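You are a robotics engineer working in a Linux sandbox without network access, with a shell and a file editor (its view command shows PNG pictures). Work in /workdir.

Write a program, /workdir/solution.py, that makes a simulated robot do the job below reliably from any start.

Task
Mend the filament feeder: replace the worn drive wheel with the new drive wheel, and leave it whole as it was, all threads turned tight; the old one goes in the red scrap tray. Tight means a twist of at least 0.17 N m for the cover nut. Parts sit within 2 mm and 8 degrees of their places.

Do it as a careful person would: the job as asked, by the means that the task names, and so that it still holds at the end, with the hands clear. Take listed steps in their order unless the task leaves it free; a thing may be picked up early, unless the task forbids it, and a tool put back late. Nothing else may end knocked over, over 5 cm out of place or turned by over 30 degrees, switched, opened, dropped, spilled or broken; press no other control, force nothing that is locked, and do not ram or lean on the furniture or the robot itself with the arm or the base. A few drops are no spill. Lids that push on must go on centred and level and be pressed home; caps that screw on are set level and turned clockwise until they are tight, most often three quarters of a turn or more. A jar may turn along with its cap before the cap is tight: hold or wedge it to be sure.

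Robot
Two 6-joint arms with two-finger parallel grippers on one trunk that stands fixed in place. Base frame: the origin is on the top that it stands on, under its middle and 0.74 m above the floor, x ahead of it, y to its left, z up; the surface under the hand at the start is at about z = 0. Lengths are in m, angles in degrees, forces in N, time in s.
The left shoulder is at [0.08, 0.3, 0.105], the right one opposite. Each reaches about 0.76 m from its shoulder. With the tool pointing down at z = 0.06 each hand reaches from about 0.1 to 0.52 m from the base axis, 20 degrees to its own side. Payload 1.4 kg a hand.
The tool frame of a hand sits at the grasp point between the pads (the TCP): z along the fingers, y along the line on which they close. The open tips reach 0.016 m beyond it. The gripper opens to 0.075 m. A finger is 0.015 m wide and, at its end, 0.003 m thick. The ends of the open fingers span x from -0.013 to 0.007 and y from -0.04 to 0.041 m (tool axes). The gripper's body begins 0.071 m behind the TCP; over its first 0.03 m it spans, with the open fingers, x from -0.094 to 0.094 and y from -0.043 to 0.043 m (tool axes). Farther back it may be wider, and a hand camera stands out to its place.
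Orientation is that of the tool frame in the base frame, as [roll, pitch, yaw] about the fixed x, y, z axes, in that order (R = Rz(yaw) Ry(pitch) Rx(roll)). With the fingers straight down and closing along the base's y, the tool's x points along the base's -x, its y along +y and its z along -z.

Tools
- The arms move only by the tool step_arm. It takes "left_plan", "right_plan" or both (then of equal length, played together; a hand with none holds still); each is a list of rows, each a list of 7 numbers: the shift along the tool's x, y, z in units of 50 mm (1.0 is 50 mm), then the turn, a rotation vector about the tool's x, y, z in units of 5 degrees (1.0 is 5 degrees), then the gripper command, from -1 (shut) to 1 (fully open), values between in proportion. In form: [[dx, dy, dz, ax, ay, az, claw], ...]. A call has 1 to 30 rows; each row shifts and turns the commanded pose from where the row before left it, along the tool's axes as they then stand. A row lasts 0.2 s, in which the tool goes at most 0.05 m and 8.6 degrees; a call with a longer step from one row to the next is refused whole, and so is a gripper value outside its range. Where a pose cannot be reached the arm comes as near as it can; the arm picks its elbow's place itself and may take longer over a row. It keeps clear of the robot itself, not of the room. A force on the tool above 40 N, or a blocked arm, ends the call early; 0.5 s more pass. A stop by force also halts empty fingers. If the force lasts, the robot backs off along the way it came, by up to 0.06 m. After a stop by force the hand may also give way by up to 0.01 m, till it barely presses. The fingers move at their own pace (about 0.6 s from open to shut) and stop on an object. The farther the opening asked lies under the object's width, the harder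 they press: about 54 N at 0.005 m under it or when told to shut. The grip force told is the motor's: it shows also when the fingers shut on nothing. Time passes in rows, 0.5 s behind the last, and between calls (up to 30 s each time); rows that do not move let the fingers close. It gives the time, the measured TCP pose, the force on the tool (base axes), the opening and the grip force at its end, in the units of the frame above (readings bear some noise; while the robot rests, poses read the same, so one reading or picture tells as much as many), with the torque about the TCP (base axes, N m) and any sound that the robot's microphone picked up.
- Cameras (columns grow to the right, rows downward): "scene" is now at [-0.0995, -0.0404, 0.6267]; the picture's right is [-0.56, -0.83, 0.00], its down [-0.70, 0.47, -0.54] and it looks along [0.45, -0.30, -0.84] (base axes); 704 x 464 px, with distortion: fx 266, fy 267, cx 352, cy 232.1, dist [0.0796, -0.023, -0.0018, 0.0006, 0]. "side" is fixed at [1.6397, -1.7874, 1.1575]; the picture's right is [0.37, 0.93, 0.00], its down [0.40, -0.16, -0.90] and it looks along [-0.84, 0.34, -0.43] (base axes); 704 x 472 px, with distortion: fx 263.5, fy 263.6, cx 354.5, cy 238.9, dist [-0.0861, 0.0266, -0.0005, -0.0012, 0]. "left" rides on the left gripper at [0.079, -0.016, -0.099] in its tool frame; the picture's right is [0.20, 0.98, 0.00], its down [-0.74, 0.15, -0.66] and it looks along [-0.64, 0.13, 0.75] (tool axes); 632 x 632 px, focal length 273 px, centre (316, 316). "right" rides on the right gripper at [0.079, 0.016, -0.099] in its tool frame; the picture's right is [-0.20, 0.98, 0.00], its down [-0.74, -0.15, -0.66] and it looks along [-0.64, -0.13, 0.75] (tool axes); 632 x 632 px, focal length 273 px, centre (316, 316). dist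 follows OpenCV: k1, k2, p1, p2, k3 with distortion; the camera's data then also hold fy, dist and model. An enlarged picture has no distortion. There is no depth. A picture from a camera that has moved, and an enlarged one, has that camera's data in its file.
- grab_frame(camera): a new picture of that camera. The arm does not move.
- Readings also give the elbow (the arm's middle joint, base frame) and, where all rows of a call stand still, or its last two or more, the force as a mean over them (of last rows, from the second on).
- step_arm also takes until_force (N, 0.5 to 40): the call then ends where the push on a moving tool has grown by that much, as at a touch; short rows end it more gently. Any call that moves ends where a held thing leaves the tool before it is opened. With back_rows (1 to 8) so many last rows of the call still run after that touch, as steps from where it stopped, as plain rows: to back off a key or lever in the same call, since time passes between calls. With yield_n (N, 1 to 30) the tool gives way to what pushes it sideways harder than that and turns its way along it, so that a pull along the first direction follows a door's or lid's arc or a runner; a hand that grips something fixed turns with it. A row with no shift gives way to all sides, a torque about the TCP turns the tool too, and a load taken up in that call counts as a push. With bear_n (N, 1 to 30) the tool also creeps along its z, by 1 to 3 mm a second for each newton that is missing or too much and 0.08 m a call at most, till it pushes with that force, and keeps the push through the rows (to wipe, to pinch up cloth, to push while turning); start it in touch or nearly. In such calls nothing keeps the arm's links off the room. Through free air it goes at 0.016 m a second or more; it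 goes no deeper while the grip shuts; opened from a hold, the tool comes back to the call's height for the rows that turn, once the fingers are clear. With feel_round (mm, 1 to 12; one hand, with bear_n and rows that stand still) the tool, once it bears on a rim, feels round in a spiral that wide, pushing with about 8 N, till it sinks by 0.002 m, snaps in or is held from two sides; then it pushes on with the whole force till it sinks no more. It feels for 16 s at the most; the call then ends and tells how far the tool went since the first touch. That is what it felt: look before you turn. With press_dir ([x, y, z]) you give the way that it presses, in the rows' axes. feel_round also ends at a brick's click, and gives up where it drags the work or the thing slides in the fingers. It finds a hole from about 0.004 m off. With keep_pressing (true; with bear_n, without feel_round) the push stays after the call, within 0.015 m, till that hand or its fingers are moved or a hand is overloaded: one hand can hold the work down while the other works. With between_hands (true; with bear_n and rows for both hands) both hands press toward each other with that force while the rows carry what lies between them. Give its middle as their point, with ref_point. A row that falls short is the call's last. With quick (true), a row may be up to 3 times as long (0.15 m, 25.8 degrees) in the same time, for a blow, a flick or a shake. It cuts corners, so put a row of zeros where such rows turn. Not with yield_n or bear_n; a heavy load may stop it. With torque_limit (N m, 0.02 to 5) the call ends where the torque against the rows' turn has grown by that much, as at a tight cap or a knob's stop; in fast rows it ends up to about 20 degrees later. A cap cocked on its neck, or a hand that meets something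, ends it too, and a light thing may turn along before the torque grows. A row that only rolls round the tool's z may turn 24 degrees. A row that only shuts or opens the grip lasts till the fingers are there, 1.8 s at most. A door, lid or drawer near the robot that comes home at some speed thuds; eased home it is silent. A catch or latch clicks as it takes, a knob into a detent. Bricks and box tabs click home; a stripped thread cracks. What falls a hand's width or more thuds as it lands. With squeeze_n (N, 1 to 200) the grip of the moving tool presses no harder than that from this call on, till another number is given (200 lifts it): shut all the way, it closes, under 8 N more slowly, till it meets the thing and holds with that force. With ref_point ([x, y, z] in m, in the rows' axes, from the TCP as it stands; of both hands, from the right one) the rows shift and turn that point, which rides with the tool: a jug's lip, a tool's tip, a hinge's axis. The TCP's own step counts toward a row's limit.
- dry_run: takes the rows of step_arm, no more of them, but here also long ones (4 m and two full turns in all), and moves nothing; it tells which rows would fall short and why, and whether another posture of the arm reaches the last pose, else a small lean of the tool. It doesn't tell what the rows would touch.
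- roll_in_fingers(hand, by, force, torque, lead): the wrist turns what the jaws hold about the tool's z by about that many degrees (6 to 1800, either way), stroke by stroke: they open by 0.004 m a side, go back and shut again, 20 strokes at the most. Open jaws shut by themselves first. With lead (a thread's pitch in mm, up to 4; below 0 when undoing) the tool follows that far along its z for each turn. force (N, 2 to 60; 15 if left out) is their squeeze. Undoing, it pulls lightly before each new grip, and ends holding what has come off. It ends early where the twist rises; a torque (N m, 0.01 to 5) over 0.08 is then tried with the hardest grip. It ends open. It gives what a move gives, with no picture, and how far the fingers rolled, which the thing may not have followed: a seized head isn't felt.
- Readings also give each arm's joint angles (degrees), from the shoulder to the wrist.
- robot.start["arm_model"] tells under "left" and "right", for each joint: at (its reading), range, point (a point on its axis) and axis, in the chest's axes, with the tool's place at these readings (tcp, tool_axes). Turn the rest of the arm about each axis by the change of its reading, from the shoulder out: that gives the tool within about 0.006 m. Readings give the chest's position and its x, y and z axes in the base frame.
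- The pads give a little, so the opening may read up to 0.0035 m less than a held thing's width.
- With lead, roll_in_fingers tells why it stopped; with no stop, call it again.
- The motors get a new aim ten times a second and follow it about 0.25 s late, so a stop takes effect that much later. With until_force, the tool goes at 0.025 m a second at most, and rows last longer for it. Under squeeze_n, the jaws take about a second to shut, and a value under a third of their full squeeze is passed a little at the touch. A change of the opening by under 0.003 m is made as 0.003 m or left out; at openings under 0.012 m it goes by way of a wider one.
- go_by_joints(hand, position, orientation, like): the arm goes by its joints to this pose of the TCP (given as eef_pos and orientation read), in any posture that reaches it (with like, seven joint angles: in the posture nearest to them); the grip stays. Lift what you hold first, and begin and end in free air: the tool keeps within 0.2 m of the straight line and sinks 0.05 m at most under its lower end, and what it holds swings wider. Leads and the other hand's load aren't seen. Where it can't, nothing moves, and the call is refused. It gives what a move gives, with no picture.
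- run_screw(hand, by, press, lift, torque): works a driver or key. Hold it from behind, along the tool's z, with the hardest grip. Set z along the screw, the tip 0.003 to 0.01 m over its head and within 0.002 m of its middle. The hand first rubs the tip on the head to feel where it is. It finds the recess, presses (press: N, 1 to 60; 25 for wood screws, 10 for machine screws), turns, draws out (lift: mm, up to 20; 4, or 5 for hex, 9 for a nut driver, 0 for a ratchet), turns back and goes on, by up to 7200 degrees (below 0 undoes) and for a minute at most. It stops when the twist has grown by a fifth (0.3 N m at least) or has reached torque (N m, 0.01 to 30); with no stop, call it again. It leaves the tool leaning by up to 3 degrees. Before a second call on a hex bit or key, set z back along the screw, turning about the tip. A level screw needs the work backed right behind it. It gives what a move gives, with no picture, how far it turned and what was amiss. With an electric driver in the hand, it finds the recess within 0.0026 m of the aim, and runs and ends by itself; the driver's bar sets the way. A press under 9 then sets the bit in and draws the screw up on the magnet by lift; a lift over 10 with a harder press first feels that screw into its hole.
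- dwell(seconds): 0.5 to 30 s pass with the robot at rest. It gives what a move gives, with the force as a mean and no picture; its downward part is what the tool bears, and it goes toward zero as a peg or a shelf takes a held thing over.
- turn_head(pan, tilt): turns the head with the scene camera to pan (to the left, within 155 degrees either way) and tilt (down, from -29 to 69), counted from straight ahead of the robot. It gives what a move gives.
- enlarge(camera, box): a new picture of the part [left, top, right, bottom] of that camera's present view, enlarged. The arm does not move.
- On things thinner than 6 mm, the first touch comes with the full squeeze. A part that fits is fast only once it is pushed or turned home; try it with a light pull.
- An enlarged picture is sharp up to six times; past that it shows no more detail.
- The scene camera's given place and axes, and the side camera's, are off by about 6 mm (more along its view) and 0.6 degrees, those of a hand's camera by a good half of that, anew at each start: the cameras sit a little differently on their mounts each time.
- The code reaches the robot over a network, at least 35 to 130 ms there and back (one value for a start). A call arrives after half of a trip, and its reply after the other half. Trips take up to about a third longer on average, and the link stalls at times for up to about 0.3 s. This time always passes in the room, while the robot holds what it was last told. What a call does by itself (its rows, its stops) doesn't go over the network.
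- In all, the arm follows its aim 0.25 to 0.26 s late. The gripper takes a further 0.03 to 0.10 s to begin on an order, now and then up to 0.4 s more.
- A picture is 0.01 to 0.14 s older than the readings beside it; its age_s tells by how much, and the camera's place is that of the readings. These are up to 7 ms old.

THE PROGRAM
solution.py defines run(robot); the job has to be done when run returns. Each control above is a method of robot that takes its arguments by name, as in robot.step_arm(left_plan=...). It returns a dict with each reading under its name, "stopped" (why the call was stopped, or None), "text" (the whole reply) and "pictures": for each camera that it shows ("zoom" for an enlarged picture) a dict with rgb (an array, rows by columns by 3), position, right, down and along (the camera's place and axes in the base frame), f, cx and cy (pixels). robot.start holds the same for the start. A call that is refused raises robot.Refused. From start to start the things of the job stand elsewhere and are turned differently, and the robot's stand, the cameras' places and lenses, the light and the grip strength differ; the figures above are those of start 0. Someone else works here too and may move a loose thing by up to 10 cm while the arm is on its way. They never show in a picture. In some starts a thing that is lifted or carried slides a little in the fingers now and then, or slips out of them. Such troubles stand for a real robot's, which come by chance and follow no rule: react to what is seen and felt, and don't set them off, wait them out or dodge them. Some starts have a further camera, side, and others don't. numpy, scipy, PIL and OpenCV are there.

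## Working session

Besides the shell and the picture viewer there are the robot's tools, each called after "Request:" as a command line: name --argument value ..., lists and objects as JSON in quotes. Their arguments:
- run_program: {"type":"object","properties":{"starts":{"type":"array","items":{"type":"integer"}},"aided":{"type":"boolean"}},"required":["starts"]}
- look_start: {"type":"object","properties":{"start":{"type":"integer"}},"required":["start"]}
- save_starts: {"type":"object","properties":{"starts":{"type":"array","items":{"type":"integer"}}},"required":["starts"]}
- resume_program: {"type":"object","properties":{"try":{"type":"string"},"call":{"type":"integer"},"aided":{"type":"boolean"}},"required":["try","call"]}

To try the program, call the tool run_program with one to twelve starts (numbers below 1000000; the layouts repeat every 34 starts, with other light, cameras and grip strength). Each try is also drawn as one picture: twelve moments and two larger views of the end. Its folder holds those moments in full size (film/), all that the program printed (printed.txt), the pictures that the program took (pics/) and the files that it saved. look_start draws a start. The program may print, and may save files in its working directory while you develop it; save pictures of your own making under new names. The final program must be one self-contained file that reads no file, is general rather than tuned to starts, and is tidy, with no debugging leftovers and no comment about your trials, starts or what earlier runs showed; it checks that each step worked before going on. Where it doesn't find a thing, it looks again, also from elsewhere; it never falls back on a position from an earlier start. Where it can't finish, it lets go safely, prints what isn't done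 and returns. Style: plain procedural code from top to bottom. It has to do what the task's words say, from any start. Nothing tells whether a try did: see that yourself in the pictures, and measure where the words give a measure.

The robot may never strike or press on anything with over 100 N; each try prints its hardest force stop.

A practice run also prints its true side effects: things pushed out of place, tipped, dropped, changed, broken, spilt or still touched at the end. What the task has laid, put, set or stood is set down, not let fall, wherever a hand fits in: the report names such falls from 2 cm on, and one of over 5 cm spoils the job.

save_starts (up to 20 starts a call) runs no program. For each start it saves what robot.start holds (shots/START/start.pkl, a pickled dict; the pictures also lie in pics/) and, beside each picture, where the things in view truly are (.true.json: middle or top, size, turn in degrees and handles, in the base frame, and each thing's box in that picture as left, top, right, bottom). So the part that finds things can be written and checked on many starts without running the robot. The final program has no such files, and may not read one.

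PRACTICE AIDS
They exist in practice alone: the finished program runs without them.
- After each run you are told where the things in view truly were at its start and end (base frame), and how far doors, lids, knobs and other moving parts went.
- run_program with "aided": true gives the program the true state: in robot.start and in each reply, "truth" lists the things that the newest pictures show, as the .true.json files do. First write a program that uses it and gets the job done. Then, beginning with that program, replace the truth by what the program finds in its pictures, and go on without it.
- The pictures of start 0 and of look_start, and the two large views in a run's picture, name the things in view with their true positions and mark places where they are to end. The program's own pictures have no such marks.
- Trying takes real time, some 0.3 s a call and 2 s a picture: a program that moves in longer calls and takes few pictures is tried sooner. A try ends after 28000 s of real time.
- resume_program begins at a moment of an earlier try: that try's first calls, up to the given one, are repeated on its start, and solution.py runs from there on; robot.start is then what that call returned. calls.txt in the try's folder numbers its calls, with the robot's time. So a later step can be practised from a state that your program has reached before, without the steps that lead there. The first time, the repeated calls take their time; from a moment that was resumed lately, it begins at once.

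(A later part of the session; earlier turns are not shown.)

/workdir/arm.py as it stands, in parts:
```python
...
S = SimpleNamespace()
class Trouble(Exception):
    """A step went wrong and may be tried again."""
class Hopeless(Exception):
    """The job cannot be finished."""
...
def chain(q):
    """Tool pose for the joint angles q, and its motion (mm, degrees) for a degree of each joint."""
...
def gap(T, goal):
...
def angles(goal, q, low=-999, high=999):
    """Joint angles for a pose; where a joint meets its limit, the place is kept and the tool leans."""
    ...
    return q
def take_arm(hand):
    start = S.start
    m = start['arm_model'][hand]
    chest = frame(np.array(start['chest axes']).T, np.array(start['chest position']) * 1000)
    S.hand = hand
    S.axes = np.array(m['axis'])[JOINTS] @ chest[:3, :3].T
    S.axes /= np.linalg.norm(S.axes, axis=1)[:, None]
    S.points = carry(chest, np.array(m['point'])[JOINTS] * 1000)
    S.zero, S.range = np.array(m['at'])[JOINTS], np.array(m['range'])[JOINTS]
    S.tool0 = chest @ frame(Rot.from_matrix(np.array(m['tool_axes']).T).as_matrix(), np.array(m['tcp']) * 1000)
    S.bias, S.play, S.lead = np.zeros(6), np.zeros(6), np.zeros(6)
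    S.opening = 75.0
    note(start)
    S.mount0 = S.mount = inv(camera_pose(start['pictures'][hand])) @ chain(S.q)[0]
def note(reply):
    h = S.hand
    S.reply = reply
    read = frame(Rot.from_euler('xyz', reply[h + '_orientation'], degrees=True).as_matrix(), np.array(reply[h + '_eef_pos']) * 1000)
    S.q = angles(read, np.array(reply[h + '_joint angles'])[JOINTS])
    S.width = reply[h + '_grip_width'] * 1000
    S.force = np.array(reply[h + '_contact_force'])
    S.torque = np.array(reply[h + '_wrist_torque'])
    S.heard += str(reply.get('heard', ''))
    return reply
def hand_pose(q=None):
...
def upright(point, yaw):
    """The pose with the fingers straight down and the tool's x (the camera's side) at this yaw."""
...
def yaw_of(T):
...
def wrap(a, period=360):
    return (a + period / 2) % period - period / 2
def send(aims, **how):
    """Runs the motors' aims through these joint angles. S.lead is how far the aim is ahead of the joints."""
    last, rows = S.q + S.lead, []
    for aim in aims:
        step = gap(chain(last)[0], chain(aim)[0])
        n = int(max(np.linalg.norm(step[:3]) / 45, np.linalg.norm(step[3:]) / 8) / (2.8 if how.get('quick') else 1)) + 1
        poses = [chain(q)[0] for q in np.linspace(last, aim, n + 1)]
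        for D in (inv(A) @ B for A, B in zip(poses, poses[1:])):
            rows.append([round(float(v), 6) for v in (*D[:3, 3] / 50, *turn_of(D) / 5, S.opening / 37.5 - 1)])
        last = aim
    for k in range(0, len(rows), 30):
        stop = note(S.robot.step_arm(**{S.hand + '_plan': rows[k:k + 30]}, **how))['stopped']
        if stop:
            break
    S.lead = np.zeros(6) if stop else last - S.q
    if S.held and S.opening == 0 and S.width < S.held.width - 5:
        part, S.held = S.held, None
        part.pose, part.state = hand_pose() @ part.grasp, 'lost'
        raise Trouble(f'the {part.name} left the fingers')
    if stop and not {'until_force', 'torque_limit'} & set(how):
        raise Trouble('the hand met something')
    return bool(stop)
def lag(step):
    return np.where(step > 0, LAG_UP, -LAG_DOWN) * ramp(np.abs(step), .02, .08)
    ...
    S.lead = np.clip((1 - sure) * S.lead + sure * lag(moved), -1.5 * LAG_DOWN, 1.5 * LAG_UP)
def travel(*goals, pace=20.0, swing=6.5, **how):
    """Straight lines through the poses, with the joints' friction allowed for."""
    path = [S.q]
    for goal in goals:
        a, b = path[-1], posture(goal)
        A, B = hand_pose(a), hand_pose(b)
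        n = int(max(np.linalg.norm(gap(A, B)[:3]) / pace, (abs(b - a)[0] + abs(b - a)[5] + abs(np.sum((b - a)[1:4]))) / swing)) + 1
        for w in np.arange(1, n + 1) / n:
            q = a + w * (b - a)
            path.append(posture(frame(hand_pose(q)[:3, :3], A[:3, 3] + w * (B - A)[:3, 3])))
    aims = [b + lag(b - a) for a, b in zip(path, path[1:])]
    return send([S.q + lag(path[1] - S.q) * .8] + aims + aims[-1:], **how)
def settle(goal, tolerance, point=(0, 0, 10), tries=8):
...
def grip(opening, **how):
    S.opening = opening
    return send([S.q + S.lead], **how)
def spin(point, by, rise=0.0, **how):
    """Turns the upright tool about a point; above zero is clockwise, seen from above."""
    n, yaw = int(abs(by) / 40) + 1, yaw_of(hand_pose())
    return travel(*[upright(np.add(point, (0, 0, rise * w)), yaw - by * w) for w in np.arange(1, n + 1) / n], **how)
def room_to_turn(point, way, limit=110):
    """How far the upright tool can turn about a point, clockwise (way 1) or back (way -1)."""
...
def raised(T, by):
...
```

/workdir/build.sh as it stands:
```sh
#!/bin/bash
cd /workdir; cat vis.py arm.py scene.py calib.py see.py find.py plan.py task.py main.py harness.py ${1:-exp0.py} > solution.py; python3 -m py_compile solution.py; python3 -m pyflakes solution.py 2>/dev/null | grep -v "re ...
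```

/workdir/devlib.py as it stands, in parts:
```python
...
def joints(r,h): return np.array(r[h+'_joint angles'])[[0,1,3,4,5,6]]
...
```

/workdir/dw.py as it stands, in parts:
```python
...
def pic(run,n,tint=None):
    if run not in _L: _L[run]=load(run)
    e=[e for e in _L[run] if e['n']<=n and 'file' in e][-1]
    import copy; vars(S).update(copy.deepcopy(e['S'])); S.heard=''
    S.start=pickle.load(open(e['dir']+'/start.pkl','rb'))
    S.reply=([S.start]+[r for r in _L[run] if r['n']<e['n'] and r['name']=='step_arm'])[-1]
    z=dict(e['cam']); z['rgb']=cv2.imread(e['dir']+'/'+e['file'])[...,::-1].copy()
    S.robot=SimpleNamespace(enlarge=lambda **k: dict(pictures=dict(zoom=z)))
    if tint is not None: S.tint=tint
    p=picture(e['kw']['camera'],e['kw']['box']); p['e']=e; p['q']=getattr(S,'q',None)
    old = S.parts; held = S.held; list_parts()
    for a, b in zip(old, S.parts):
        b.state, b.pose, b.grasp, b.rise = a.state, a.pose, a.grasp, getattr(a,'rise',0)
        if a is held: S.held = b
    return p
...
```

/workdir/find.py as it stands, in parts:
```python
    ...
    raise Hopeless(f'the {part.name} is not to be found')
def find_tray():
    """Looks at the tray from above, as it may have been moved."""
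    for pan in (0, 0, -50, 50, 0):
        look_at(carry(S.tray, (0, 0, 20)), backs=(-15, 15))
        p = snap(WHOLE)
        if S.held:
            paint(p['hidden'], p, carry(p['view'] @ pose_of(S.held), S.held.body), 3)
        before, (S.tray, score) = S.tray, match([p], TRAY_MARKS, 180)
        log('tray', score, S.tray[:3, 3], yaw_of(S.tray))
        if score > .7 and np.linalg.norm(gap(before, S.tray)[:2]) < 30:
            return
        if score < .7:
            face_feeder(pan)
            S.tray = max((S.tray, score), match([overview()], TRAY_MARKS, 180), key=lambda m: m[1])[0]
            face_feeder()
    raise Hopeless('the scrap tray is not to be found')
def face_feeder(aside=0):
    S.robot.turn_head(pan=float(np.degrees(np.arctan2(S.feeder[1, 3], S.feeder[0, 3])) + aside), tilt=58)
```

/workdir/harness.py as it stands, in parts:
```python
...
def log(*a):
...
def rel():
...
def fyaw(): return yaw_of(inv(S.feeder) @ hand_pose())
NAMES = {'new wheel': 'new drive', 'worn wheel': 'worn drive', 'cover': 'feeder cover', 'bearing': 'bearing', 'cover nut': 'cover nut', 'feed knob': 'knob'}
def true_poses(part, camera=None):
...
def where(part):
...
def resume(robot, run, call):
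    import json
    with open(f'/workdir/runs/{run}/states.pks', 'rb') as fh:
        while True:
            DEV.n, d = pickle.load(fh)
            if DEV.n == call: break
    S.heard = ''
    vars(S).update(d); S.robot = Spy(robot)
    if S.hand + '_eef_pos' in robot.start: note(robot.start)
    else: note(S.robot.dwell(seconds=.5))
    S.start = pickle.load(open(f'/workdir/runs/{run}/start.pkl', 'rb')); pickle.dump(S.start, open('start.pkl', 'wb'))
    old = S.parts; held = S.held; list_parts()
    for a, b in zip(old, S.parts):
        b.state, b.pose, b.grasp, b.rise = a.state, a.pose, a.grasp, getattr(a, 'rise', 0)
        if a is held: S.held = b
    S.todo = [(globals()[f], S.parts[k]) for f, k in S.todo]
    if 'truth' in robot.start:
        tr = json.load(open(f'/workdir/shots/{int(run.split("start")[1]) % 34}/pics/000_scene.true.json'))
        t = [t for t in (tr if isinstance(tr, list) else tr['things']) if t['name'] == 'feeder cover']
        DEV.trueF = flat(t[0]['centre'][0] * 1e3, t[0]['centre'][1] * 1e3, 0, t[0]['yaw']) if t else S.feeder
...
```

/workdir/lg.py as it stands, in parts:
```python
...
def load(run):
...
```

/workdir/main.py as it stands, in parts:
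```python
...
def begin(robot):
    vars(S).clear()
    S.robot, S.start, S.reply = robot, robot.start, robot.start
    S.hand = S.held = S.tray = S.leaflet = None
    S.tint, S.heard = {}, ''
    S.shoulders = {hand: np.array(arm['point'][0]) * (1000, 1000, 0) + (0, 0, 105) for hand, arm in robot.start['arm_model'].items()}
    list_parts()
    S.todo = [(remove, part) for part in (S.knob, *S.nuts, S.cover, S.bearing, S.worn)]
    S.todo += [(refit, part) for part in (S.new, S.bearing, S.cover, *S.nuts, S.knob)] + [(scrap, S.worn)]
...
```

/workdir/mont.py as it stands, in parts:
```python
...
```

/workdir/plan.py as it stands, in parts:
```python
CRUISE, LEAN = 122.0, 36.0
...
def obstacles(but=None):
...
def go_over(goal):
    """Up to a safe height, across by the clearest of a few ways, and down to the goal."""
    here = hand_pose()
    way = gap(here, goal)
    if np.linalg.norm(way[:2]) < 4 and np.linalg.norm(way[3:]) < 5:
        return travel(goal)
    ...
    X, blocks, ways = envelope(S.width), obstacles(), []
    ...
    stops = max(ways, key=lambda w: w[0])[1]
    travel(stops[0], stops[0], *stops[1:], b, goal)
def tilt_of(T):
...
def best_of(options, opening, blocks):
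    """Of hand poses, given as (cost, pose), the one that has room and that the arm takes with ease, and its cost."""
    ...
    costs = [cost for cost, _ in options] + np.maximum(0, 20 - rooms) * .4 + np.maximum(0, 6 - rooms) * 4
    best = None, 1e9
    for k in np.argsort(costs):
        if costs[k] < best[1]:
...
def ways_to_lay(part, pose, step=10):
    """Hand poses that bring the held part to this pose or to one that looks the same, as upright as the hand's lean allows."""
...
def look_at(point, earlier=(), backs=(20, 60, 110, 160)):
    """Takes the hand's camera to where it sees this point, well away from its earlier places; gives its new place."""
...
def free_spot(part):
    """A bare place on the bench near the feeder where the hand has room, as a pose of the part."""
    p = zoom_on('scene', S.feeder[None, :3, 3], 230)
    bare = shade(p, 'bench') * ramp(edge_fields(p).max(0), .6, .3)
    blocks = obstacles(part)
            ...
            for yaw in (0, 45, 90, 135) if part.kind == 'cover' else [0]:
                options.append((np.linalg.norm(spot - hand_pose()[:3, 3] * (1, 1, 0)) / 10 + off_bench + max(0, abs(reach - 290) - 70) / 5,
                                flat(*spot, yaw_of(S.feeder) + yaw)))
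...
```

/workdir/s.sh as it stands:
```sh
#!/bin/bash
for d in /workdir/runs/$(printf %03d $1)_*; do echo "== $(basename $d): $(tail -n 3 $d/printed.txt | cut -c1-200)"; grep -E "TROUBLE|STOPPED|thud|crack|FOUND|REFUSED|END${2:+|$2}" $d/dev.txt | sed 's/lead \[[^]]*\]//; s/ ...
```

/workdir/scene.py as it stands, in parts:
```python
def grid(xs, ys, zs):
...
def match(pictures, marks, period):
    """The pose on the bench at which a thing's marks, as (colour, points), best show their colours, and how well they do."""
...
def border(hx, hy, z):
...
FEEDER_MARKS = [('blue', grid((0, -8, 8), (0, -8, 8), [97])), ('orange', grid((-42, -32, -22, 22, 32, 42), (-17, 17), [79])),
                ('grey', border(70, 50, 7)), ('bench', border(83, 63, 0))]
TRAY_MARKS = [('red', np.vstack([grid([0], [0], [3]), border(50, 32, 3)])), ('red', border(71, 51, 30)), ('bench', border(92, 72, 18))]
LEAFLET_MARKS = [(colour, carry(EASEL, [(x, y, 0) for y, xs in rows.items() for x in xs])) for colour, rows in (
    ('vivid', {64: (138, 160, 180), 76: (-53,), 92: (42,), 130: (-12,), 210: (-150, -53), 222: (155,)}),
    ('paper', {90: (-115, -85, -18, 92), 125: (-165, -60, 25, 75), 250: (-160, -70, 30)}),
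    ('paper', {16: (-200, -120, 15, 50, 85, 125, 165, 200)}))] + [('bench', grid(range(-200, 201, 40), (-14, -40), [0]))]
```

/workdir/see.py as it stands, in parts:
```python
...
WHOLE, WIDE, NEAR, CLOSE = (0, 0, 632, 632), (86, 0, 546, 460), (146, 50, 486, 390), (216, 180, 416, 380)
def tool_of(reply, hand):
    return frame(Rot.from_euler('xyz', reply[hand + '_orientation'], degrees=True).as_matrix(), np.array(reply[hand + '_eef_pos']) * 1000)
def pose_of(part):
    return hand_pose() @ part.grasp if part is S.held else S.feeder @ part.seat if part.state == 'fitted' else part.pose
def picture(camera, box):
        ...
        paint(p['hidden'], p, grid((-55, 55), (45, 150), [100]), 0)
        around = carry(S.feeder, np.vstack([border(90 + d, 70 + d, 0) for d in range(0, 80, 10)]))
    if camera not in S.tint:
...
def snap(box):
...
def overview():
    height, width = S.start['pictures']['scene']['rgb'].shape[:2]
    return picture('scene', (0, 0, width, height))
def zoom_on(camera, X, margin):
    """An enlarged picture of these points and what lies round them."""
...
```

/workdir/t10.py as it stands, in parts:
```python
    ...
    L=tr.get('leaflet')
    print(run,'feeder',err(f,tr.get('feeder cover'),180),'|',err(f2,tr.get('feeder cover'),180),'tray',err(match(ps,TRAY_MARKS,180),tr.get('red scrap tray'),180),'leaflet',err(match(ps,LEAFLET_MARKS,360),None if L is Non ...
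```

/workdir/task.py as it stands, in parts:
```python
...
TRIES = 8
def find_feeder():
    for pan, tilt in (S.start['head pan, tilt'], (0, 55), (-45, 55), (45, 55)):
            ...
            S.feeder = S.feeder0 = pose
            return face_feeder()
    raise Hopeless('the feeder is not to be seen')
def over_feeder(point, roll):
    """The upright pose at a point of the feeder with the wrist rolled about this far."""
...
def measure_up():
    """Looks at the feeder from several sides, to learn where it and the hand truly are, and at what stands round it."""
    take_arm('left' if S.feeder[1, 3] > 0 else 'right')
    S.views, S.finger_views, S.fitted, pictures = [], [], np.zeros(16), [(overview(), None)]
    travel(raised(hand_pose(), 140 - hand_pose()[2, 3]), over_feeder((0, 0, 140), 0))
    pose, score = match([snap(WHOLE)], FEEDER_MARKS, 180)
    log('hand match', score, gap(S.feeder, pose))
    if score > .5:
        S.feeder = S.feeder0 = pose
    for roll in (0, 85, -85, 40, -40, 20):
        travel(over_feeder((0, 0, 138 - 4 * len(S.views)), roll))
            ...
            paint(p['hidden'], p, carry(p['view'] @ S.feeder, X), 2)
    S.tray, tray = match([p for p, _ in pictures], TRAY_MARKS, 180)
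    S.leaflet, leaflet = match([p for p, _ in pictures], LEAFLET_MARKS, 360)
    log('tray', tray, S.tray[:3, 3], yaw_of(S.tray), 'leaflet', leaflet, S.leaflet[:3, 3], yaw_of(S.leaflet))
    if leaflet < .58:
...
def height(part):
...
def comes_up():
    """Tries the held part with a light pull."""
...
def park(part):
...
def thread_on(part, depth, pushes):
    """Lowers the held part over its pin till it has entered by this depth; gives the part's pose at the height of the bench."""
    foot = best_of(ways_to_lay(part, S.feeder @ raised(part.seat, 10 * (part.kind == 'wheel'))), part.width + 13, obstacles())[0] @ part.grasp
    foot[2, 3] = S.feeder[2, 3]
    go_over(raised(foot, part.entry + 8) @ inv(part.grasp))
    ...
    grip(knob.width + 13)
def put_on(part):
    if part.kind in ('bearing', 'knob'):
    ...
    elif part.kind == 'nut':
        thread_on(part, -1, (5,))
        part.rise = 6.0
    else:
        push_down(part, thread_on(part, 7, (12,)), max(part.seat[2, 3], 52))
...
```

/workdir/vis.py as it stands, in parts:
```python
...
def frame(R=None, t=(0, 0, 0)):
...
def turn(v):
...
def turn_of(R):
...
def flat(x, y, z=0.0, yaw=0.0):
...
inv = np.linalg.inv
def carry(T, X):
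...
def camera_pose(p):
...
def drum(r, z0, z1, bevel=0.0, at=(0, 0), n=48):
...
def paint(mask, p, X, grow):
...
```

View /workdir/v/a.png

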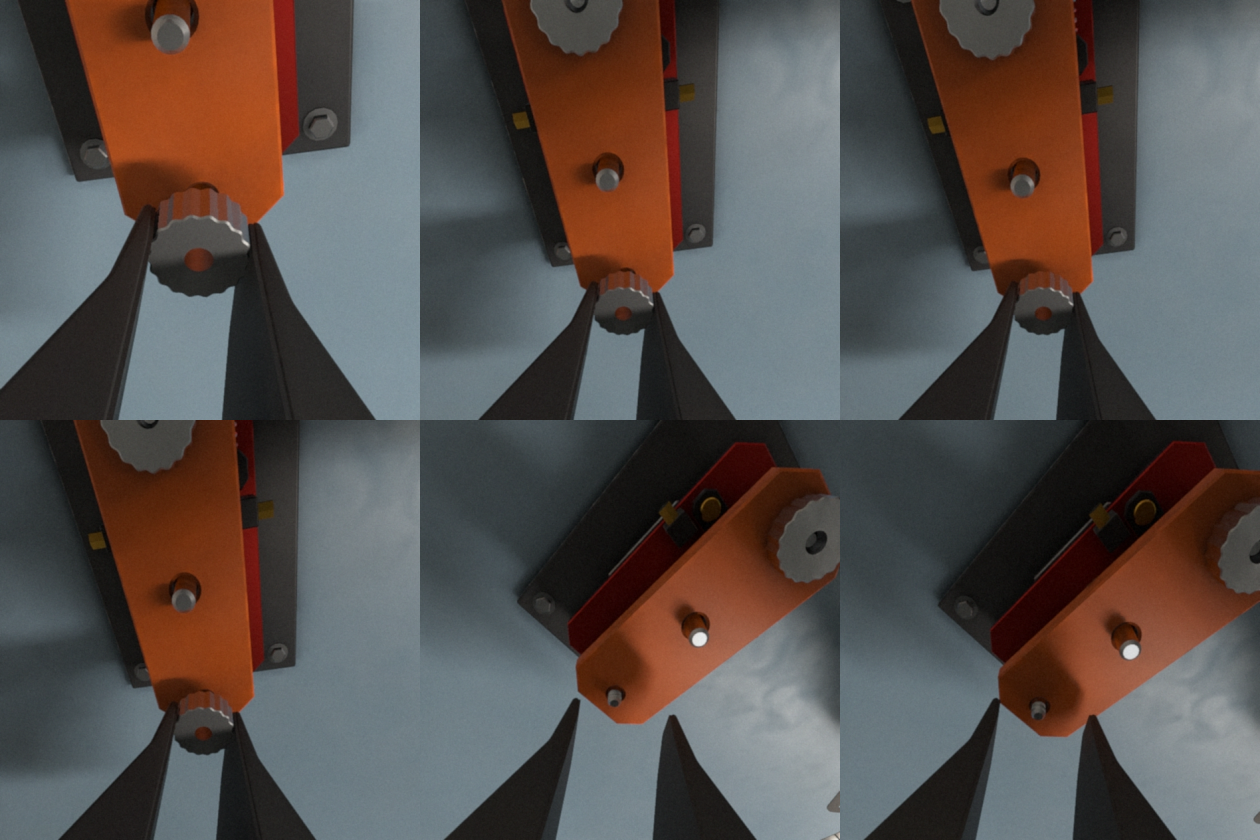

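```bash
cd /workdir && cat > t12.py <<'E'
exec(open('dw.py').read())
import re,glob
for d in sorted(glob.glob('runs/030_start4*'))+['runs/030_start39']:
    st={}
    with open(d+'/states.pks','rb') as f:
        while True:
            try: n,s=pickle.load(f); st[n]=s
            except EOFError: break
    ns=[int(re.match(r'\[(\d+)',l)[1]) for l in open(d+'/dev.txt') if '] down' in l]
    ns=[n for n in ns if n+1 not in ns]; out=[]
    for n in ns:
        vars(S).update(st[n-1]); part=S.held; S.q=st[n]['q']
        P=pose_of(part); out.append((int(np.linalg.norm((P[:3,3]-S.shoulders[S.hand])[:2])),round(float(carry(P,part.body)[:,2].min()),1)))
    print(d[-2:],'r',int(np.linalg.norm((S.feeder[:3,3]-S.shoulders[S.hand])[:2])),sorted(out),S.bias.round(1))
E
python3 t12.py; python3 lg.py 30.44 627 639 | cut -c1-170 | grep step | sed -n '1p;3p;11p;12p'; python3 -c "
exec(open('/workdir/dw.py').read()); p=pic('30.44',630); print(S.range, S.points)"
```

```text
40 r 273 [(216, -0.4), (265, 1.0), (313, -0.8), (341, 1.9), (360, 1.2), (445, 5.6)] [ 0.5 -0.2 -0.1 -1.3  0.9  0.7]
41 r 245 [(176, 2.1), (213, -0.8), (279, -0.2), (331, 6.3), (351, 1.1), (354, 0.1)] [-0.3  0.2 -0.   2.2  2.8 -5.5]
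42 r 282 [(219, 0.7), (225, 2.2), (309, 2.0), (309, 4.0), (357, 1.3), (358, 3.3)] [-0.4  0.2 -0.3  0.3  2.9 -1.6]
43 r 244 [(247, 1.4), (261, 3.1), (301, -1.3), (358, 1.2), (366, 6.5), (387, 4.0)] [ 1.  -0.3  1.3  4.7  1.9  0.5]
44 r 237 [(169, 1.9), (217, -0.2), (292, 0.3), (347, 0.8), (353, 5.4), (368, 0.3)] [-0.3  0.1  0.4  3.9 -0.8 -2.3]
45 r 309 [(220, -0.3), (236, 1.0), (291, 0.8), (357, -0.2), (378, 1.6), (478, 4.7)] [-0.2 -0.1 -0.3 -2.1  0.5 -0.3]
46 r 270 [(173, 0.4), (185, -0.0), (193, 1.9), (237, 2.3), (298, 3.3), (326, -1.4)] [ 1.  -0.1  0.7  2.2  0.9  2.2]
47 r 288 [(178, -0.3), (217, -0.4), (220, 0.8), (227, 1.2), (346, 5.1), (397, 1.0)] [-0.4 -0.3 -0.1 -3.1  0.4 -2.2]
39 r 333 [(278, -1.1), (354, 0.4)] [ 0.6 -0.2 -0.1 -1.9  1.2  1. ]
627 step_arm {} rows 27 d [-83.48  15.28  90.13] r [-4.65  9.48 20.78] g 40 | t 1318.7 p [107.9 200.4  89.1] q [ 39.2 -25.3 134.4  77.   83.6  40.2] w 39.6 F [0.1, -0.2, 
630 step_arm {} rows 2 d [-3.19  5.28 43.63] r [ 0.07 -0.09  0.32] g 40 | t 1320.6 p [107.3 200.5  77.3] q [ 39.4 -25.5 137.1  74.1  83.6  40.4] w 39.6 F [0.5, -1.3, 0.7]
638 step_arm {} rows 3 d [13.21 20.01 54.24] r [ 0.07 -0.07  0.26] g 40 | t 1327.2 p [107.9 199.3  77.3] q [ 39.7 -25.7 137.1  73.8  83.6  40.5] w 39.6 F [1.4, 0.3, 0.0] 
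639 step_arm {} rows 3 d [-0.16 10.05 59.62] r [ 0.01 -0.03  0.28] g 40 | t 1328.0 p [107.9 199.3  77.3] q [ 39.7 -25.7 137.1  73.8  83.6  40.5] w 39.6 F [1.2, -0.6, 0.9]
[[-148.  173.]
 [ -88.  118.]
 [   2.  175.]
 [ -88.   88.]
 [   2.  178.]
 [-118.  118.]] [[ 59.9 299.9  64.2]
 [ 79.9 299.7 105.1]
 [191.9 298.5 344.2]
 [444.1 295.8 346.6]
 [482.9 295.4 272.2]
 [443.  295.4 237.3]]
```

```bash
cd /workdir && python3 lg.py 30.39 255 280 | grep step | cut -c1-165; grep -c "out of reach" runs/030_*/dev.txt;  grep "out of reach" runs/030_start39/dev.txt | cut -c1-200 | sed 's/TEXT step_arm//; s/approached as far as the arm can//' | head -12
```

```text
255 step_arm {} rows 20 d [-10.87 -87.85  -1.23] r [ -0.63  -0.58 -60.  ] g 75 | t 583.8 p [ 301.2 -314.3  125.5] q [  5.1   1.  103.8  78.3  89.7 -55.5] w 75.1 F [0
258 step_arm {} rows 17 d [-131.51   -0.59   41.22] r [-0.78 24.22  2.02] g 40 | t 589.1 p [ 357.6 -219.5   91.8] q [ 26.3  35.   75.2  91.3 103.  -31.3] w 39.7 F [0
260 step_arm {} rows 1 d [0. 0. 0.] r [0. 0. 0.] g 75 | t 590.7 p [ 368.5 -227.4   93.5] q [ 25.5  35.   74.7  90.2 105.7 -31.5] w 74.5 F [4.7, 1.7, 12.7] M [0.32, 0
261 step_arm {} rows 15 d [ 54.35   7.22 -54.63] r [ -4.25 -19.43  39.38] g 75 | t 591.7 p [ 368.4 -227.1   93.8] q [ 25.6  34.9  74.8  90.1 105.8 -31.5] w 74.5 F [6
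268 step_arm {} rows 30 d [ 33.19  64.9  -17.03] r [ 2.1  13.19 81.83] g 75 | t 603.2 p [ 291.7 -218.9  100.4] q [ 29.9  21.1  92.9  90.5 117.5  54.4] w 73.4 F [6.2,
269 step_arm {} rows 2 d [0. 0. 0.] r [0. 0. 0.] g 75 | t 604.1 p [ 291.3 -218.8   99.7] q [ 29.9  21.1  93.1  90.4 117.5  55.2] w 73.7 F [5.9, -8.6, 12.6] M [0.04, 
274 step_arm {} rows 30 d [-150.02 -162.97   49.09] r [ -7.65 -16.77 -59.08] g 75 | t 612.0 p [ 344.5 -255.1   97. ] q [ 24.   32.8  81.5  90.7 113.5 -12.2] w 74.8 F
275 step_arm {} rows 1 d [0. 0. 0.] r [0. 0. 0.] g 75 | t 612.8 p [ 344.  -255.2   97.1] q [ 24.1  32.7  81.6  90.7 113.6 -12.1] w 74.8 F [2.8, 1.7, 2.5] M [0.25, 0.
276 step_arm {} rows 14 d [  7.34  16.17 -32.35] r [-21.12 -23.94  22.42] g 75 | t 614.0 p [ 344.  -255.2   97.1] q [ 24.1  32.7  81.6  90.7 113.6 -12.1] w 74.8 F [1
runs/030_start39/dev.txt:18
runs/030_start40/dev.txt:0
runs/030_start41/dev.txt:0
runs/030_start42/dev.txt:0
runs/030_start43/dev.txt:0
runs/030_start44/dev.txt:37
runs/030_start45/dev.txt:0
runs/030_start46/dev.txt:0
runs/030_start47/dev.txt:0
[261]  ['right hand out of reach, : row 1 (row 1: joint 4 at its end (1 is at the shoulder); short by 0.025 m and 4.0 degrees)']
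[274]  ['right hand out of reach, : row 21 (row 21: joint 4 at its end (1 is at the shoulder); short by 0.008 m and 2.0 degrees)']
[276]  ['right hand out of reach, : row 2 (row 2: joint 4 at its end (1 is at the shoulder); short by 0.012 m and 6.0 degrees)']
[283]  ['right hand out of reach, : row 1 (row 1: joint 4 at its end (1 is at the shoulder); short by 0.01 m and 8.0 degrees)']
[291]  ['right hand out of reach, : row 1 (row 1: joint 4 at its end (1 is at the shoulder); short by 0.008 m and 8.0 degrees)']
[292]  ['right hand out of reach, : row 1 (row 1: joint 4 at its end (1 is at the shoulder); short by 0.004 m and 4.0 degrees)']
[299]  ['right hand out of reach, : row 1 (row 1: joint 4 at its end (1 is at the shoulder); short by 0.007 m and 8.0 degrees)']
[300]  ['right hand out of reach, : row 1 (row 1: joint 4 at its end (1 is at the shoulder); short by 0.008 m and 5.0 degrees)']
[307]  ['right hand out of reach, : row 1 (row 1: joint 4 at its end (1 is at the shoulder); short by 0.01 m and 7.0 degrees)']
[308]  ['right hand out of reach, : row 1 (row 1: joint 4 at its end (1 is at the shoulder); short by 0.011 m and 4.0 degrees)']
[315]  ['right hand out of reach, : row 1 (row 1: joint 4 at its end (1 is at the shoulder); short by 0.018 m and 7.0 degrees)']
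[322]  ['right hand out of reach, : row 1 (row 1: joint 4 at its end (1 is at the shoulder); short by 0.031 m and 8.0 degrees)']
```

```bash
cd /workdir && python3 - <<'E'
s=open('arm.py').read()
a=s.index("def send("); b=s.index("def lag(")
s=s[:a]+'''def rows_between(a, b):
    """As few rows as will take the tool from the joint angles a to b."""
    for n in itertools.count(2):
        poses = [chain(q)[0] for q in np.linspace(a, b, n)]
        rows = np.array([(*D[:3, 3] / 50, *turn_of(D) / 5, S.opening / 37.5 - 1) for D in inv(poses[:-1]) @ poses[1:]])
        if np.linalg.norm(rows[:, :3], axis=1).max() < .9 and np.linalg.norm(rows[:, 3:6], axis=1).max() < 1.6:
            return rows.round(6).tolist()
def send(aims, **how):
    """Runs the motors' aims through these joint angles. S.lead is how far the aim is ahead of the joints."""
    aims = [S.q + S.lead, *np.clip(aims, S.range[:, 0] + .2, S.range[:, 1] - .2)]
    rows = [row for a, b in zip(aims, aims[1:]) for row in rows_between(a, b)]
    for k in range(0, len(rows), 30):
        reply = note(S.robot.step_arm(**{S.hand + '_plan': rows[k:k + 30]}, **how))
        cut_short = reply['stopped'] or 'out of reach' in reply['text']
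        if cut_short:
            break
    S.lead = np.zeros(6) if cut_short else aims[-1] - S.q
    if S.held and S.opening == 0 and S.width < S.held.width - 5:
        part, S.held = S.held, None
        part.pose, part.state = hand_pose() @ part.grasp, 'lost'
        raise Trouble(f'the {part.name} left the fingers')
    if cut_short:
        S.shunned.append(S.goal)
        raise Trouble('the hand could not get where it was sent')
'''+s[b:]
s=s.replace("    return send([S.q + lag(path[1] - S.q) * .8] + aims + aims[-1:], **how)","    send([S.q + lag(path[1] - S.q) * .8] + aims + aims[-1:])").replace("def travel(*goals, pace=20.0, swing=6.5, **how):","def travel(*goals, pace=20.0, swing=6.5):")
s=s.replace("    return send([S.q + S.lead], **how)","    send([S.q + S.lead], **how)").replace("def spin(point, by, rise=0.0, **how):","def spin(point, by, rise=0.0, swing=6.5):").replace("    return travel(*[upright(np.add(point, (0, 0, rise * w)), yaw - by * w) for w in np.arange(1, n + 1) / n], **how)","    travel(*[upright(np.add(point, (0, 0, rise * w)), yaw - by * w) for w in np.arange(1, n + 1) / n], swing=swing)")
s=s.replace("S.shunned.append(S.goal)","S.shunned.append(hand_pose(aims[-1]))")
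open('arm.py','w').write(s)

s=open('plan.py').read()
s=s.replace("    travel(stops[0], stops[0], *stops[1:], b, goal)","    travel(a, *stops, b, *[raised(goal, by) for by in (45, 33, 22, 13, 6) if goal[2, 3] + by < CRUISE], goal)")
s=s.replace("""    best = None, 1e9
    for k in np.argsort(costs):""","""    for failed in S.shunned:
        costs += [25 * (np.abs(gap(T, failed)) < (30, 30, 60, 20, 20, 40)).all() for _, T in options]
    best = None, 1e9
    for k in np.argsort(costs):""")
s=s.replace("    p = zoom_on('scene', S.feeder[None, :3, 3], 230)\n    bare","    p = zoom_on('scene', S.feeder[None, :3, 3], 230) if S.has_head else snap(WHOLE)\n    bare")
s=s.replace("max(0, abs(reach - 290) - 70) / 5","max(0, abs(reach - 300) - 60) / 4")
open('plan.py','w').write(s)

s=open('find.py').read()
s=s.replace("""def face_feeder(aside=0):
    S.robot""","""def face_feeder(aside=0):
    if S.has_head:
        S.robot""")
open('find.py','w').write(s)

s=open('see.py').read()
s=s.replace("""    return picture('scene', (0, 0, width, height))""","""    return picture('scene', (0, 0, width, height)) if S.has_head else zoom_on('scene', grid((100, 450), (-400, 400), [0]), 100)""")
open('see.py','w').write(s)

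s=open('main.py').read()
s=s.replace("    S.tint, S.heard = {}, ''\n","    S.tint, S.heard, S.shunned = {}, '', []\n    S.has_head, S.scene_view = 'head pan, tilt' in robot.start, inv(camera_pose(robot.start['pictures']['scene']))\n")
open('main.py','w').write(s)
s=open('harness.py').read()
s=s.replace("    S.heard = ''\n","    S.heard, S.shunned, S.has_head = '', [], True\n")
open('harness.py','w').write(s)
s=open('dw.py').read()
s=s.replace("import copy; vars(S)","import copy; S.shunned=[]; S.has_head=True; vars(S)")
open('dw.py','w').write(s)
E
cat > t11.py <<'E'
exec(open('dw.py').read())
import matplotlib
E
python3 t11.py; cat > t11.py <<'E'
exec(open('dw.py').read())
im=np.full((760,1300,3),255,np.uint8)
def P(X): X=np.asarray(X); return np.c_[650-X[:,1],720-X[:,0]].round().astype(np.int32)
import json,glob
for n in range(34):
    tr={}
    for f in glob.glob(f'shots/{n}/pics/*.true.json'):
        t=json.load(open(f)); t=t if isinstance(t,list) else t['things']
        tr.update({x['name']:flat(x['centre'][0]*1e3,x['centre'][1]*1e3,0,x['yaw']) for x in t if 'centre' in x})
    for k,X,c in (('feeder cover',[(-58,0,0),(58,0,0)],(0,140,255)),('leaflet',[(-210,-88,0),(210,-88,0)],(120,120,120)),('red scrap tray',[(-10,0,0),(10,0,0)],(0,0,255)),('new drive wheel',[(-2,0,0),(2,0,0)],(0,160,0))):
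        if k in tr: cv2.polylines(im,[P(carry(tr[k],X))],False,c,1 if k=='leaflet' else 3)
    cv2.putText(im,str(n),tuple(int(v) for v in P(carry(tr['leaflet'],[(0,-88,0)]))[0]),0,.4,(0,0,0))
for x in ((60,300),(60,-300),(306,294),(397,-294),(0,0)): cv2.circle(im,tuple(int(v) for v in P([x])[0]),12,(255,0,0),2)
cv2.imwrite('v/a.png',im)
E
python3 t11.py
```

```text
Traceback (most recent call last):
  File "/workdir/t11.py", line 2, in <module>
    import matplotlib
ModuleNotFoundError: No module named 'matplotlib'
```

View /workdir/v/a.png

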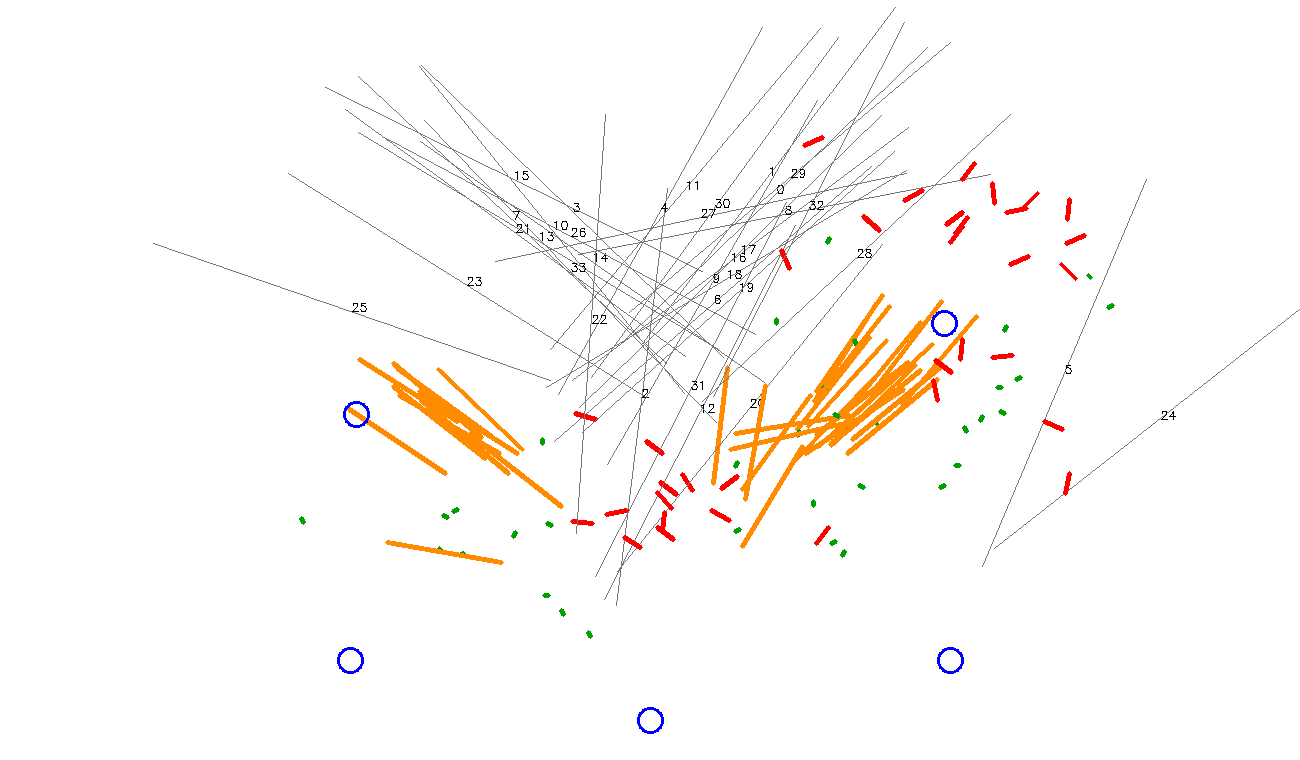

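```bash
cd /workdir && python3 - <<'E'
s=open('task.py').read()
a=s.index("def find_feeder("); b=s.index("def over_feeder(")
s=s[:a]+'''def before_shoulder(reach, bearing):
    return upright(S.shoulders[S.hand] + turn([0, 0, bearing]) @ (reach, 0, 35), bearing + 180)
def find_feeder():
    """Looks for the feeder with the scene camera, then with each hand's, and takes the arm on its side."""
    for pan in (None, 0, -45, 45) if S.has_head else [None]:
        if pan is not None:
            S.robot.turn_head(pan=pan, tilt=55)
        S.feeder, score = match([overview()], FEEDER_MARKS, 180)
        log('feeder match', score)
        if score > .62:
            return take_arm('left' if S.feeder[1, 3] > 0 else 'right')
    for hand, inward in (('left', -1), ('right', 1)):
        take_arm(hand)
        home = hand_pose()
        for reach, bearing in ((270, 10), (170, 20), (230, 35)):
            travel(before_shoulder(reach, inward * bearing))
            S.feeder, score = match([snap(WHOLE)], FEEDER_MARKS, 180)
            log('feeder match', hand, score)
            if score > .58:
                return
        travel(home)
    S.hand = None
    raise Hopeless('the feeder is not to be seen')
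'''+s[b:]
s=s.replace("""    take_arm('left' if S.feeder[1, 3] > 0 else 'right')
    S.views, S.finger_views, S.fitted, pictures = [], [], np.zeros(16), [(overview(), None)]
""","""    face_feeder()
    S.views, S.finger_views, S.fitted, pictures = [], [], np.zeros(16), [(overview(), None)]
""").replace("""    if score > .5:
        S.feeder = S.feeder0 = pose
""","""    S.feeder = S.feeder0 = pose if score > .5 else S.feeder
""")
s=s.replace("""    S.tray, tray = match([p for p, _ in pictures], TRAY_MARKS, 180)
    S.leaflet, leaflet = match([p for p, _ in pictures], LEAFLET_MARKS, 360)
""","""    pictures = [p for p, q in pictures if S.has_head or q is not None]
    S.tray, tray = match(pictures, TRAY_MARKS, 180)
    S.leaflet, leaflet = match(pictures, LEAFLET_MARKS, 360)
""")
s=s.replace("""    foot = best_of(ways_to_lay(part, S.feeder @ raised(part.seat, 10 * (part.kind == 'wheel'))), part.width + 13, obstacles())[0] @ part.grasp
""","""    options = ways_to_lay(part, S.feeder @ raised(part.seat, 10 * (part.kind == 'wheel')))
    if part.kind == 'nut':
        options = [(abs(wrap(yaw_of(T) - yaw_of(over_feeder(part.seat[:3, 3], 95)))) / 5, T) for _, T in options]
    foot = best_of(options, part.width + 13, obstacles())[0] @ part.grasp
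""")
s=s.replace("""        thread_on(part, -1, (5,))
        part.rise = 6.0
""","""        start_nut(part)
""").replace("def put_on(part):",'''def start_nut(nut):
    """Sets the held nut on its stud and turns it, till a pull shows that it has taken the thread."""
    for _ in range(4):
        foot = thread_on(nut, -1, (5,))
        by = room_to_turn(hand_pose()[:3, 3], 1, 100)
        travel(*[foot @ flat(0, 0, nut.entry - 6, -yaw) @ inv(nut.grasp) for yaw in np.linspace(0, by, 8)])
        log('started', by, height(nut), rel(), where(nut))
        if not comes_up():
            nut.rise = 6 - by / 360
            return
    park(nut)
    raise Trouble('a cover nut does not take the thread')
def put_on(part):''')
open('task.py','w').write(s)
s=open('see.py').read()
s=s.replace("around = carry(S.feeder, np.vstack([border(90 + d, 70 + d, 0) for d in range(0, 80, 10)]))","around = hand_pose()[:3, 3] * (1, 1, 0) + grid(range(-160, 161, 10), range(-160, 161, 10), [0])")
open('see.py','w').write(s)
s=open('arm.py').read()
s=s.replace("""    note(start)
    S.mount0 = S.mount = inv(camera_pose(start['pictures'][hand])) @ chain(S.q)[0]""","""    S.mount0 = S.mount = inv(camera_pose(start['pictures'][hand])) @ tool_of(start, hand)
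    note(S.reply)""")
s=s.replace("""    read = frame(Rot.from_euler('xyz', reply[h + '_orientation'], degrees=True).as_matrix(), np.array(reply[h + '_eef_pos']) * 1000)
    S.q = angles(read,""","""    S.q = angles(tool_of(reply, h),""")
t=open('see.py').read(); a=t.index("def tool_of("); b=t.index("def pose_of(")
s=s.replace("def take_arm(",t[a:b]+"def take_arm(")
open('see.py','w').write(t[:a]+t[b:])
open('arm.py','w').write(s)
s=open('find.py').read()
a=s.index("def find_tray("); b=s.index("def face_feeder(")
s=s[:a]+'''def tray_guesses():
    yield S.tray
    for pan in (0, -50, 50) if S.has_head else [0]:
        face_feeder(pan)
        pose, score = match([overview()], TRAY_MARKS, 180)
        face_feeder()
        if score > .55:
            yield pose
    yield from (flat(*at) for at in carry(S.feeder, drum(200, 0, 0, n=6)[:6]))
def find_tray():
    """Looks at the tray from above, as it may have been moved."""
    for pose in tray_guesses():
        for _ in range(2):
            look_at(carry(pose, (0, 0, 20)), backs=(-15, 15))
            p = snap(WHOLE)
            if S.held:
                paint(p['hidden'], p, carry(p['view'] @ pose_of(S.held), S.held.body), 3)
            pose, score = match([p], TRAY_MARKS, 180)
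            log('tray', score, pose[:3, 3], yaw_of(pose))
            if score > .72:
                S.tray = pose
                return
            if score < .5:
                break
    raise Hopeless('the scrap tray is not to be found')
'''+s[b:]
open('find.py','w').write(s)
E
./build.sh
```

```text
(no output)
```

Request:
run_program --starts '[59,161,36,54,58,65]'

```text
start 59: the program ran to its end; ended at 51 s after 38 calls; force stops 0; side effects: none; picture: runs/032_start59/film.png
truly, at the start (base frame, m): feeder cover middle [0.168, 0.206, 0.074], turned -100.0 degrees; notepad middle [0.432, -0.317, 0.004], turned -12.0 degrees; leaflet middle [0.492, 0.27, 0.133], turned -109.0 degrees; red scrap tray middle [0.208, 0.034, 0.015], turned -76.0 degrees; pen pot middle [0.402, -0.637, 0.049], turned -100.0 degrees
truly, at the end (base frame, m): feeder cover middle [0.168, 0.206, 0.074], turned -100.0 degrees; cover nut middle [0.176, 0.251, 0.085], turned -100.0 degrees; feed knob middle [0.168, 0.206, 0.089], turned -100.0 degrees; worn drive wheel middle [0.168, 0.206, 0.051], turned -100.0 degrees; notepad middle [0.432, -0.317, 0.004], turned -12.0 degrees; leaflet middle [0.492, 0.27, 0.133], turned -109.0 degrees; pen pot middle [0.402, -0.637, 0.049], turned -100.0 degrees; red scrap tray middle [0.208, 0.034, 0.015], turned -76.0 degrees
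Stopped, as the hand could not get where it was sent. Not done: remove the feed knob, remove the cover nut, remove the cover nut, remove the cover, remove the bearing, remove the worn wheel, refit the new wheel, refit the bearing, refit the cover, refit the cover nut, refit the cover nut, refit the feed knob, scrap the worn wheel

start 161: the program ran to its end; ended at 52 s after 37 calls; force stops 0; side effects: none; picture: runs/032_start161/film.png
truly, at the start (base frame, m): feeder cover middle [0.168, 0.206, 0.074], turned -100.0 degrees; notepad middle [0.432, -0.317, 0.004], turned -12.0 degrees; leaflet middle [0.492, 0.27, 0.133], turned -109.0 degrees; red scrap tray middle [0.208, 0.034, 0.015], turned -76.0 degrees; pen pot middle [0.402, -0.637, 0.049], turned -100.0 degrees
truly, at the end (base frame, m): feeder cover middle [0.168, 0.206, 0.074], turned -100.0 degrees; cover nut middle [0.176, 0.251, 0.085], turned -100.0 degrees; cover nut middle [0.16, 0.161, 0.085], turned -100.0 degrees; feed knob middle [0.168, 0.206, 0.089], turned -100.0 degrees; worn drive wheel middle [0.168, 0.206, 0.051], turned -100.0 degrees; notepad middle [0.432, -0.317, 0.004], turned -12.0 degrees; leaflet middle [0.492, 0.27, 0.133], turned -109.0 degrees; pen pot middle [0.402, -0.637, 0.049], turned -100.0 degrees; red scrap tray middle [0.208, 0.034, 0.015], turned -76.0 degrees
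Stopped, as the hand could not get where it was sent. Not done: remove the feed knob, remove the cover nut, remove the cover nut, remove the cover, remove the bearing, remove the worn wheel, refit the new wheel, refit the bearing, refit the cover, refit the cover nut, refit the cover nut, refit the feed knob, scrap the worn wheel
While drawing back: the hand could not get where it was sent.
While drawing back: the hand could not get where it was sent.

start 36: the program ran to its end; ended at 1502 s after 715 calls; force stops 0; side effects: none; picture: runs/032_start36/film.png
truly, at the start (base frame, m): new drive wheel middle [0.297, -0.226, 0.009], turned -136.0 degrees; feeder cover middle [0.295, -0.07, 0.074], turned -7.0 degrees; cover nut middle [0.249, -0.065, 0.085], turned -7.0 degrees; cover nut middle [0.34, -0.076, 0.085], turned -7.0 degrees; feed knob middle [0.295, -0.07, 0.089], turned -7.0 degrees; red scrap tray top [0.579, -0.163, 0.003], turned -69.0 degrees; leaflet middle [0.334, 0.096, 0.133], turned -7.0 degrees; red scrap tray middle [0.579, -0.163, 0.015], turned -69.0 degrees; notepad middle [0.802, 0.222, 0.004], turned 81.0 degrees
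truly, at the end (base frame, m): feeder cover middle [0.294, -0.07, 0.074], turned -7.0 degrees; cover nut middle [0.249, -0.065, 0.085], turned 89.0 degrees; cover nut middle [0.34, -0.076, 0.085], turned 88.0 degrees; feed knob middle [0.295, -0.07, 0.089], turned -6.0 degrees; worn drive wheel middle [0.561, -0.17, 0.013], turned 13.0 degrees; red scrap tray top [0.579, -0.163, 0.003], turned -69.0 degrees; leaflet middle [0.334, 0.096, 0.133], turned -7.0 degrees; notepad middle [0.802, 0.222, 0.004], turned 81.0 degrees
The feeder is mended and the worn wheel is in the scrap tray.

start 54: the program ran to its end; ended at 1434 s after 689 calls; force stops 0; side effects: none; picture: runs/032_start54/film.png
truly, at the start (base frame, m): new drive wheel middle [0.234, -0.211, 0.009], turned 52.0 degrees; feeder cover middle [0.373, -0.256, 0.074], turned -37.0 degrees; cover nut middle [0.336, -0.228, 0.085], turned -37.0 degrees; cover nut middle [0.41, -0.283, 0.085], turned -37.0 degrees; feed knob middle [0.373, -0.256, 0.089], turned -37.0 degrees; red scrap tray top [0.549, -0.318, 0.003], turned -36.0 degrees; red scrap tray middle [0.549, -0.318, 0.015], turned -36.0 degrees; masking tape middle [0.178, 0.355, 0.013], turned -37.0 degrees; leaflet middle [0.368, -0.031, 0.133], turned -39.0 degrees
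truly, at the end (base frame, m): feeder cover middle [0.373, -0.256, 0.074], turned -37.0 degrees; cover nut middle [0.336, -0.228, 0.085], turned -115.0 degrees; cover nut middle [0.41, -0.283, 0.085], turned 46.0 degrees; feed knob middle [0.373, -0.256, 0.089], turned -37.0 degrees; worn drive wheel middle [0.551, -0.322, 0.013], turned 24.0 degrees; red scrap tray top [0.549, -0.318, 0.003], turned -36.0 degrees; masking tape middle [0.178, 0.355, 0.013], turned -37.0 degrees; leaflet middle [0.368, -0.031, 0.133], turned -39.0 degrees; red scrap tray middle [0.549, -0.318, 0.015], turned -36.0 degrees
The feeder is mended and the worn wheel is in the scrap tray.

start 58: the program ran to its end; ended at 39 s after 32 calls; force stops 0; side effects: none; picture: runs/032_start58/film.png
truly, at the start (base frame, m): new drive wheel middle [0.332, -0.174, 0.009], turned -138.0 degrees; feeder cover middle [0.36, -0.289, 0.074], turned 140.0 degrees; cover nut middle [0.395, -0.319, 0.085], turned 140.0 degrees; cover nut middle [0.325, -0.26, 0.085], turned 140.0 degrees; feed knob middle [0.36, -0.289, 0.089], turned 140.0 degrees; red scrap tray top [0.185, -0.172, 0.003], turned 146.0 degrees; red scrap tray middle [0.185, -0.172, 0.015], turned 146.0 degrees; leaflet middle [0.232, -0.564, 0.133], turned 128.0 degrees
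truly, at the end (base frame, m): new drive wheel middle [0.332, -0.174, 0.009], turned -138.0 degrees; feeder cover middle [0.36, -0.289, 0.074], turned 140.0 degrees; cover nut middle [0.395, -0.319, 0.085], turned 140.0 degrees; cover nut middle [0.325, -0.26, 0.085], turned 140.0 degrees; feed knob middle [0.36, -0.289, 0.089], turned 140.0 degrees; red scrap tray top [0.185, -0.172, 0.003], turned 146.0 degrees; red scrap tray middle [0.185, -0.172, 0.015], turned 146.0 degrees; notepad middle [-0.225, -0.258, 0.004], turned -132.0 degrees; leaflet middle [0.232, -0.564, 0.133], turned 128.0 degrees
Stopped, as the hand could not get where it was sent. Not done: remove the feed knob, remove the cover nut, remove the cover nut, remove the cover, remove the bearing, remove the worn wheel, refit the new wheel, refit the bearing, refit the cover, refit the cover nut, refit the cover nut, refit the feed knob, scrap the worn wheel
While drawing back: the hand could not get where it was sent.
While drawing back: the hand could not get where it was sent.
While drawing back: the hand could not get where it was sent.

start 65: the program ran to its end; ended at 1455 s after 656 calls; force stops 0; side effects: none; picture: runs/032_start65/film.png
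truly, at the start (base frame, m): new drive wheel middle [0.305, -0.186, 0.009], turned -125.0 degrees; feeder cover middle [0.224, -0.122, 0.074], turned -31.0 degrees; cover nut middle [0.185, -0.098, 0.085], turned -31.0 degrees; cover nut middle [0.264, -0.146, 0.085], turned -31.0 degrees; feed knob middle [0.224, -0.122, 0.089], turned -31.0 degrees; red scrap tray top [0.354, -0.293, 0.003], turned 55.0 degrees; red scrap tray middle [0.354, -0.293, 0.015], turned 55.0 degrees; leaflet middle [0.371, 0.038, 0.133], turned -27.0 degrees
truly, at the end (base frame, m): feeder cover middle [0.225, -0.121, 0.074], turned -31.0 degrees; cover nut middle [0.185, -0.098, 0.085], turned 123.0 degrees; cover nut middle [0.264, -0.146, 0.085], turned -92.0 degrees; feed knob middle [0.224, -0.122, 0.089], turned -31.0 degrees; worn drive wheel middle [0.35, -0.293, 0.013], turned -24.0 degrees; red scrap tray top [0.354, -0.293, 0.003], turned 55.0 degrees; leaflet middle [0.371, 0.038, 0.133], turned -27.0 degrees; red scrap tray middle [0.354, -0.293, 0.015], turned 55.0 degrees
The feeder is mended and the worn wheel is in the scrap tray.
```

```bash
cd /workdir; ./s.sh 31 "leaflet|feeder match"
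```

```text
== 031_*: tail: cannot open '/workdir/runs/031_*/printed.txt' for reading: No such file or directory
grep: /workdir/runs/031_*/dev.txt: No such file or directory
```

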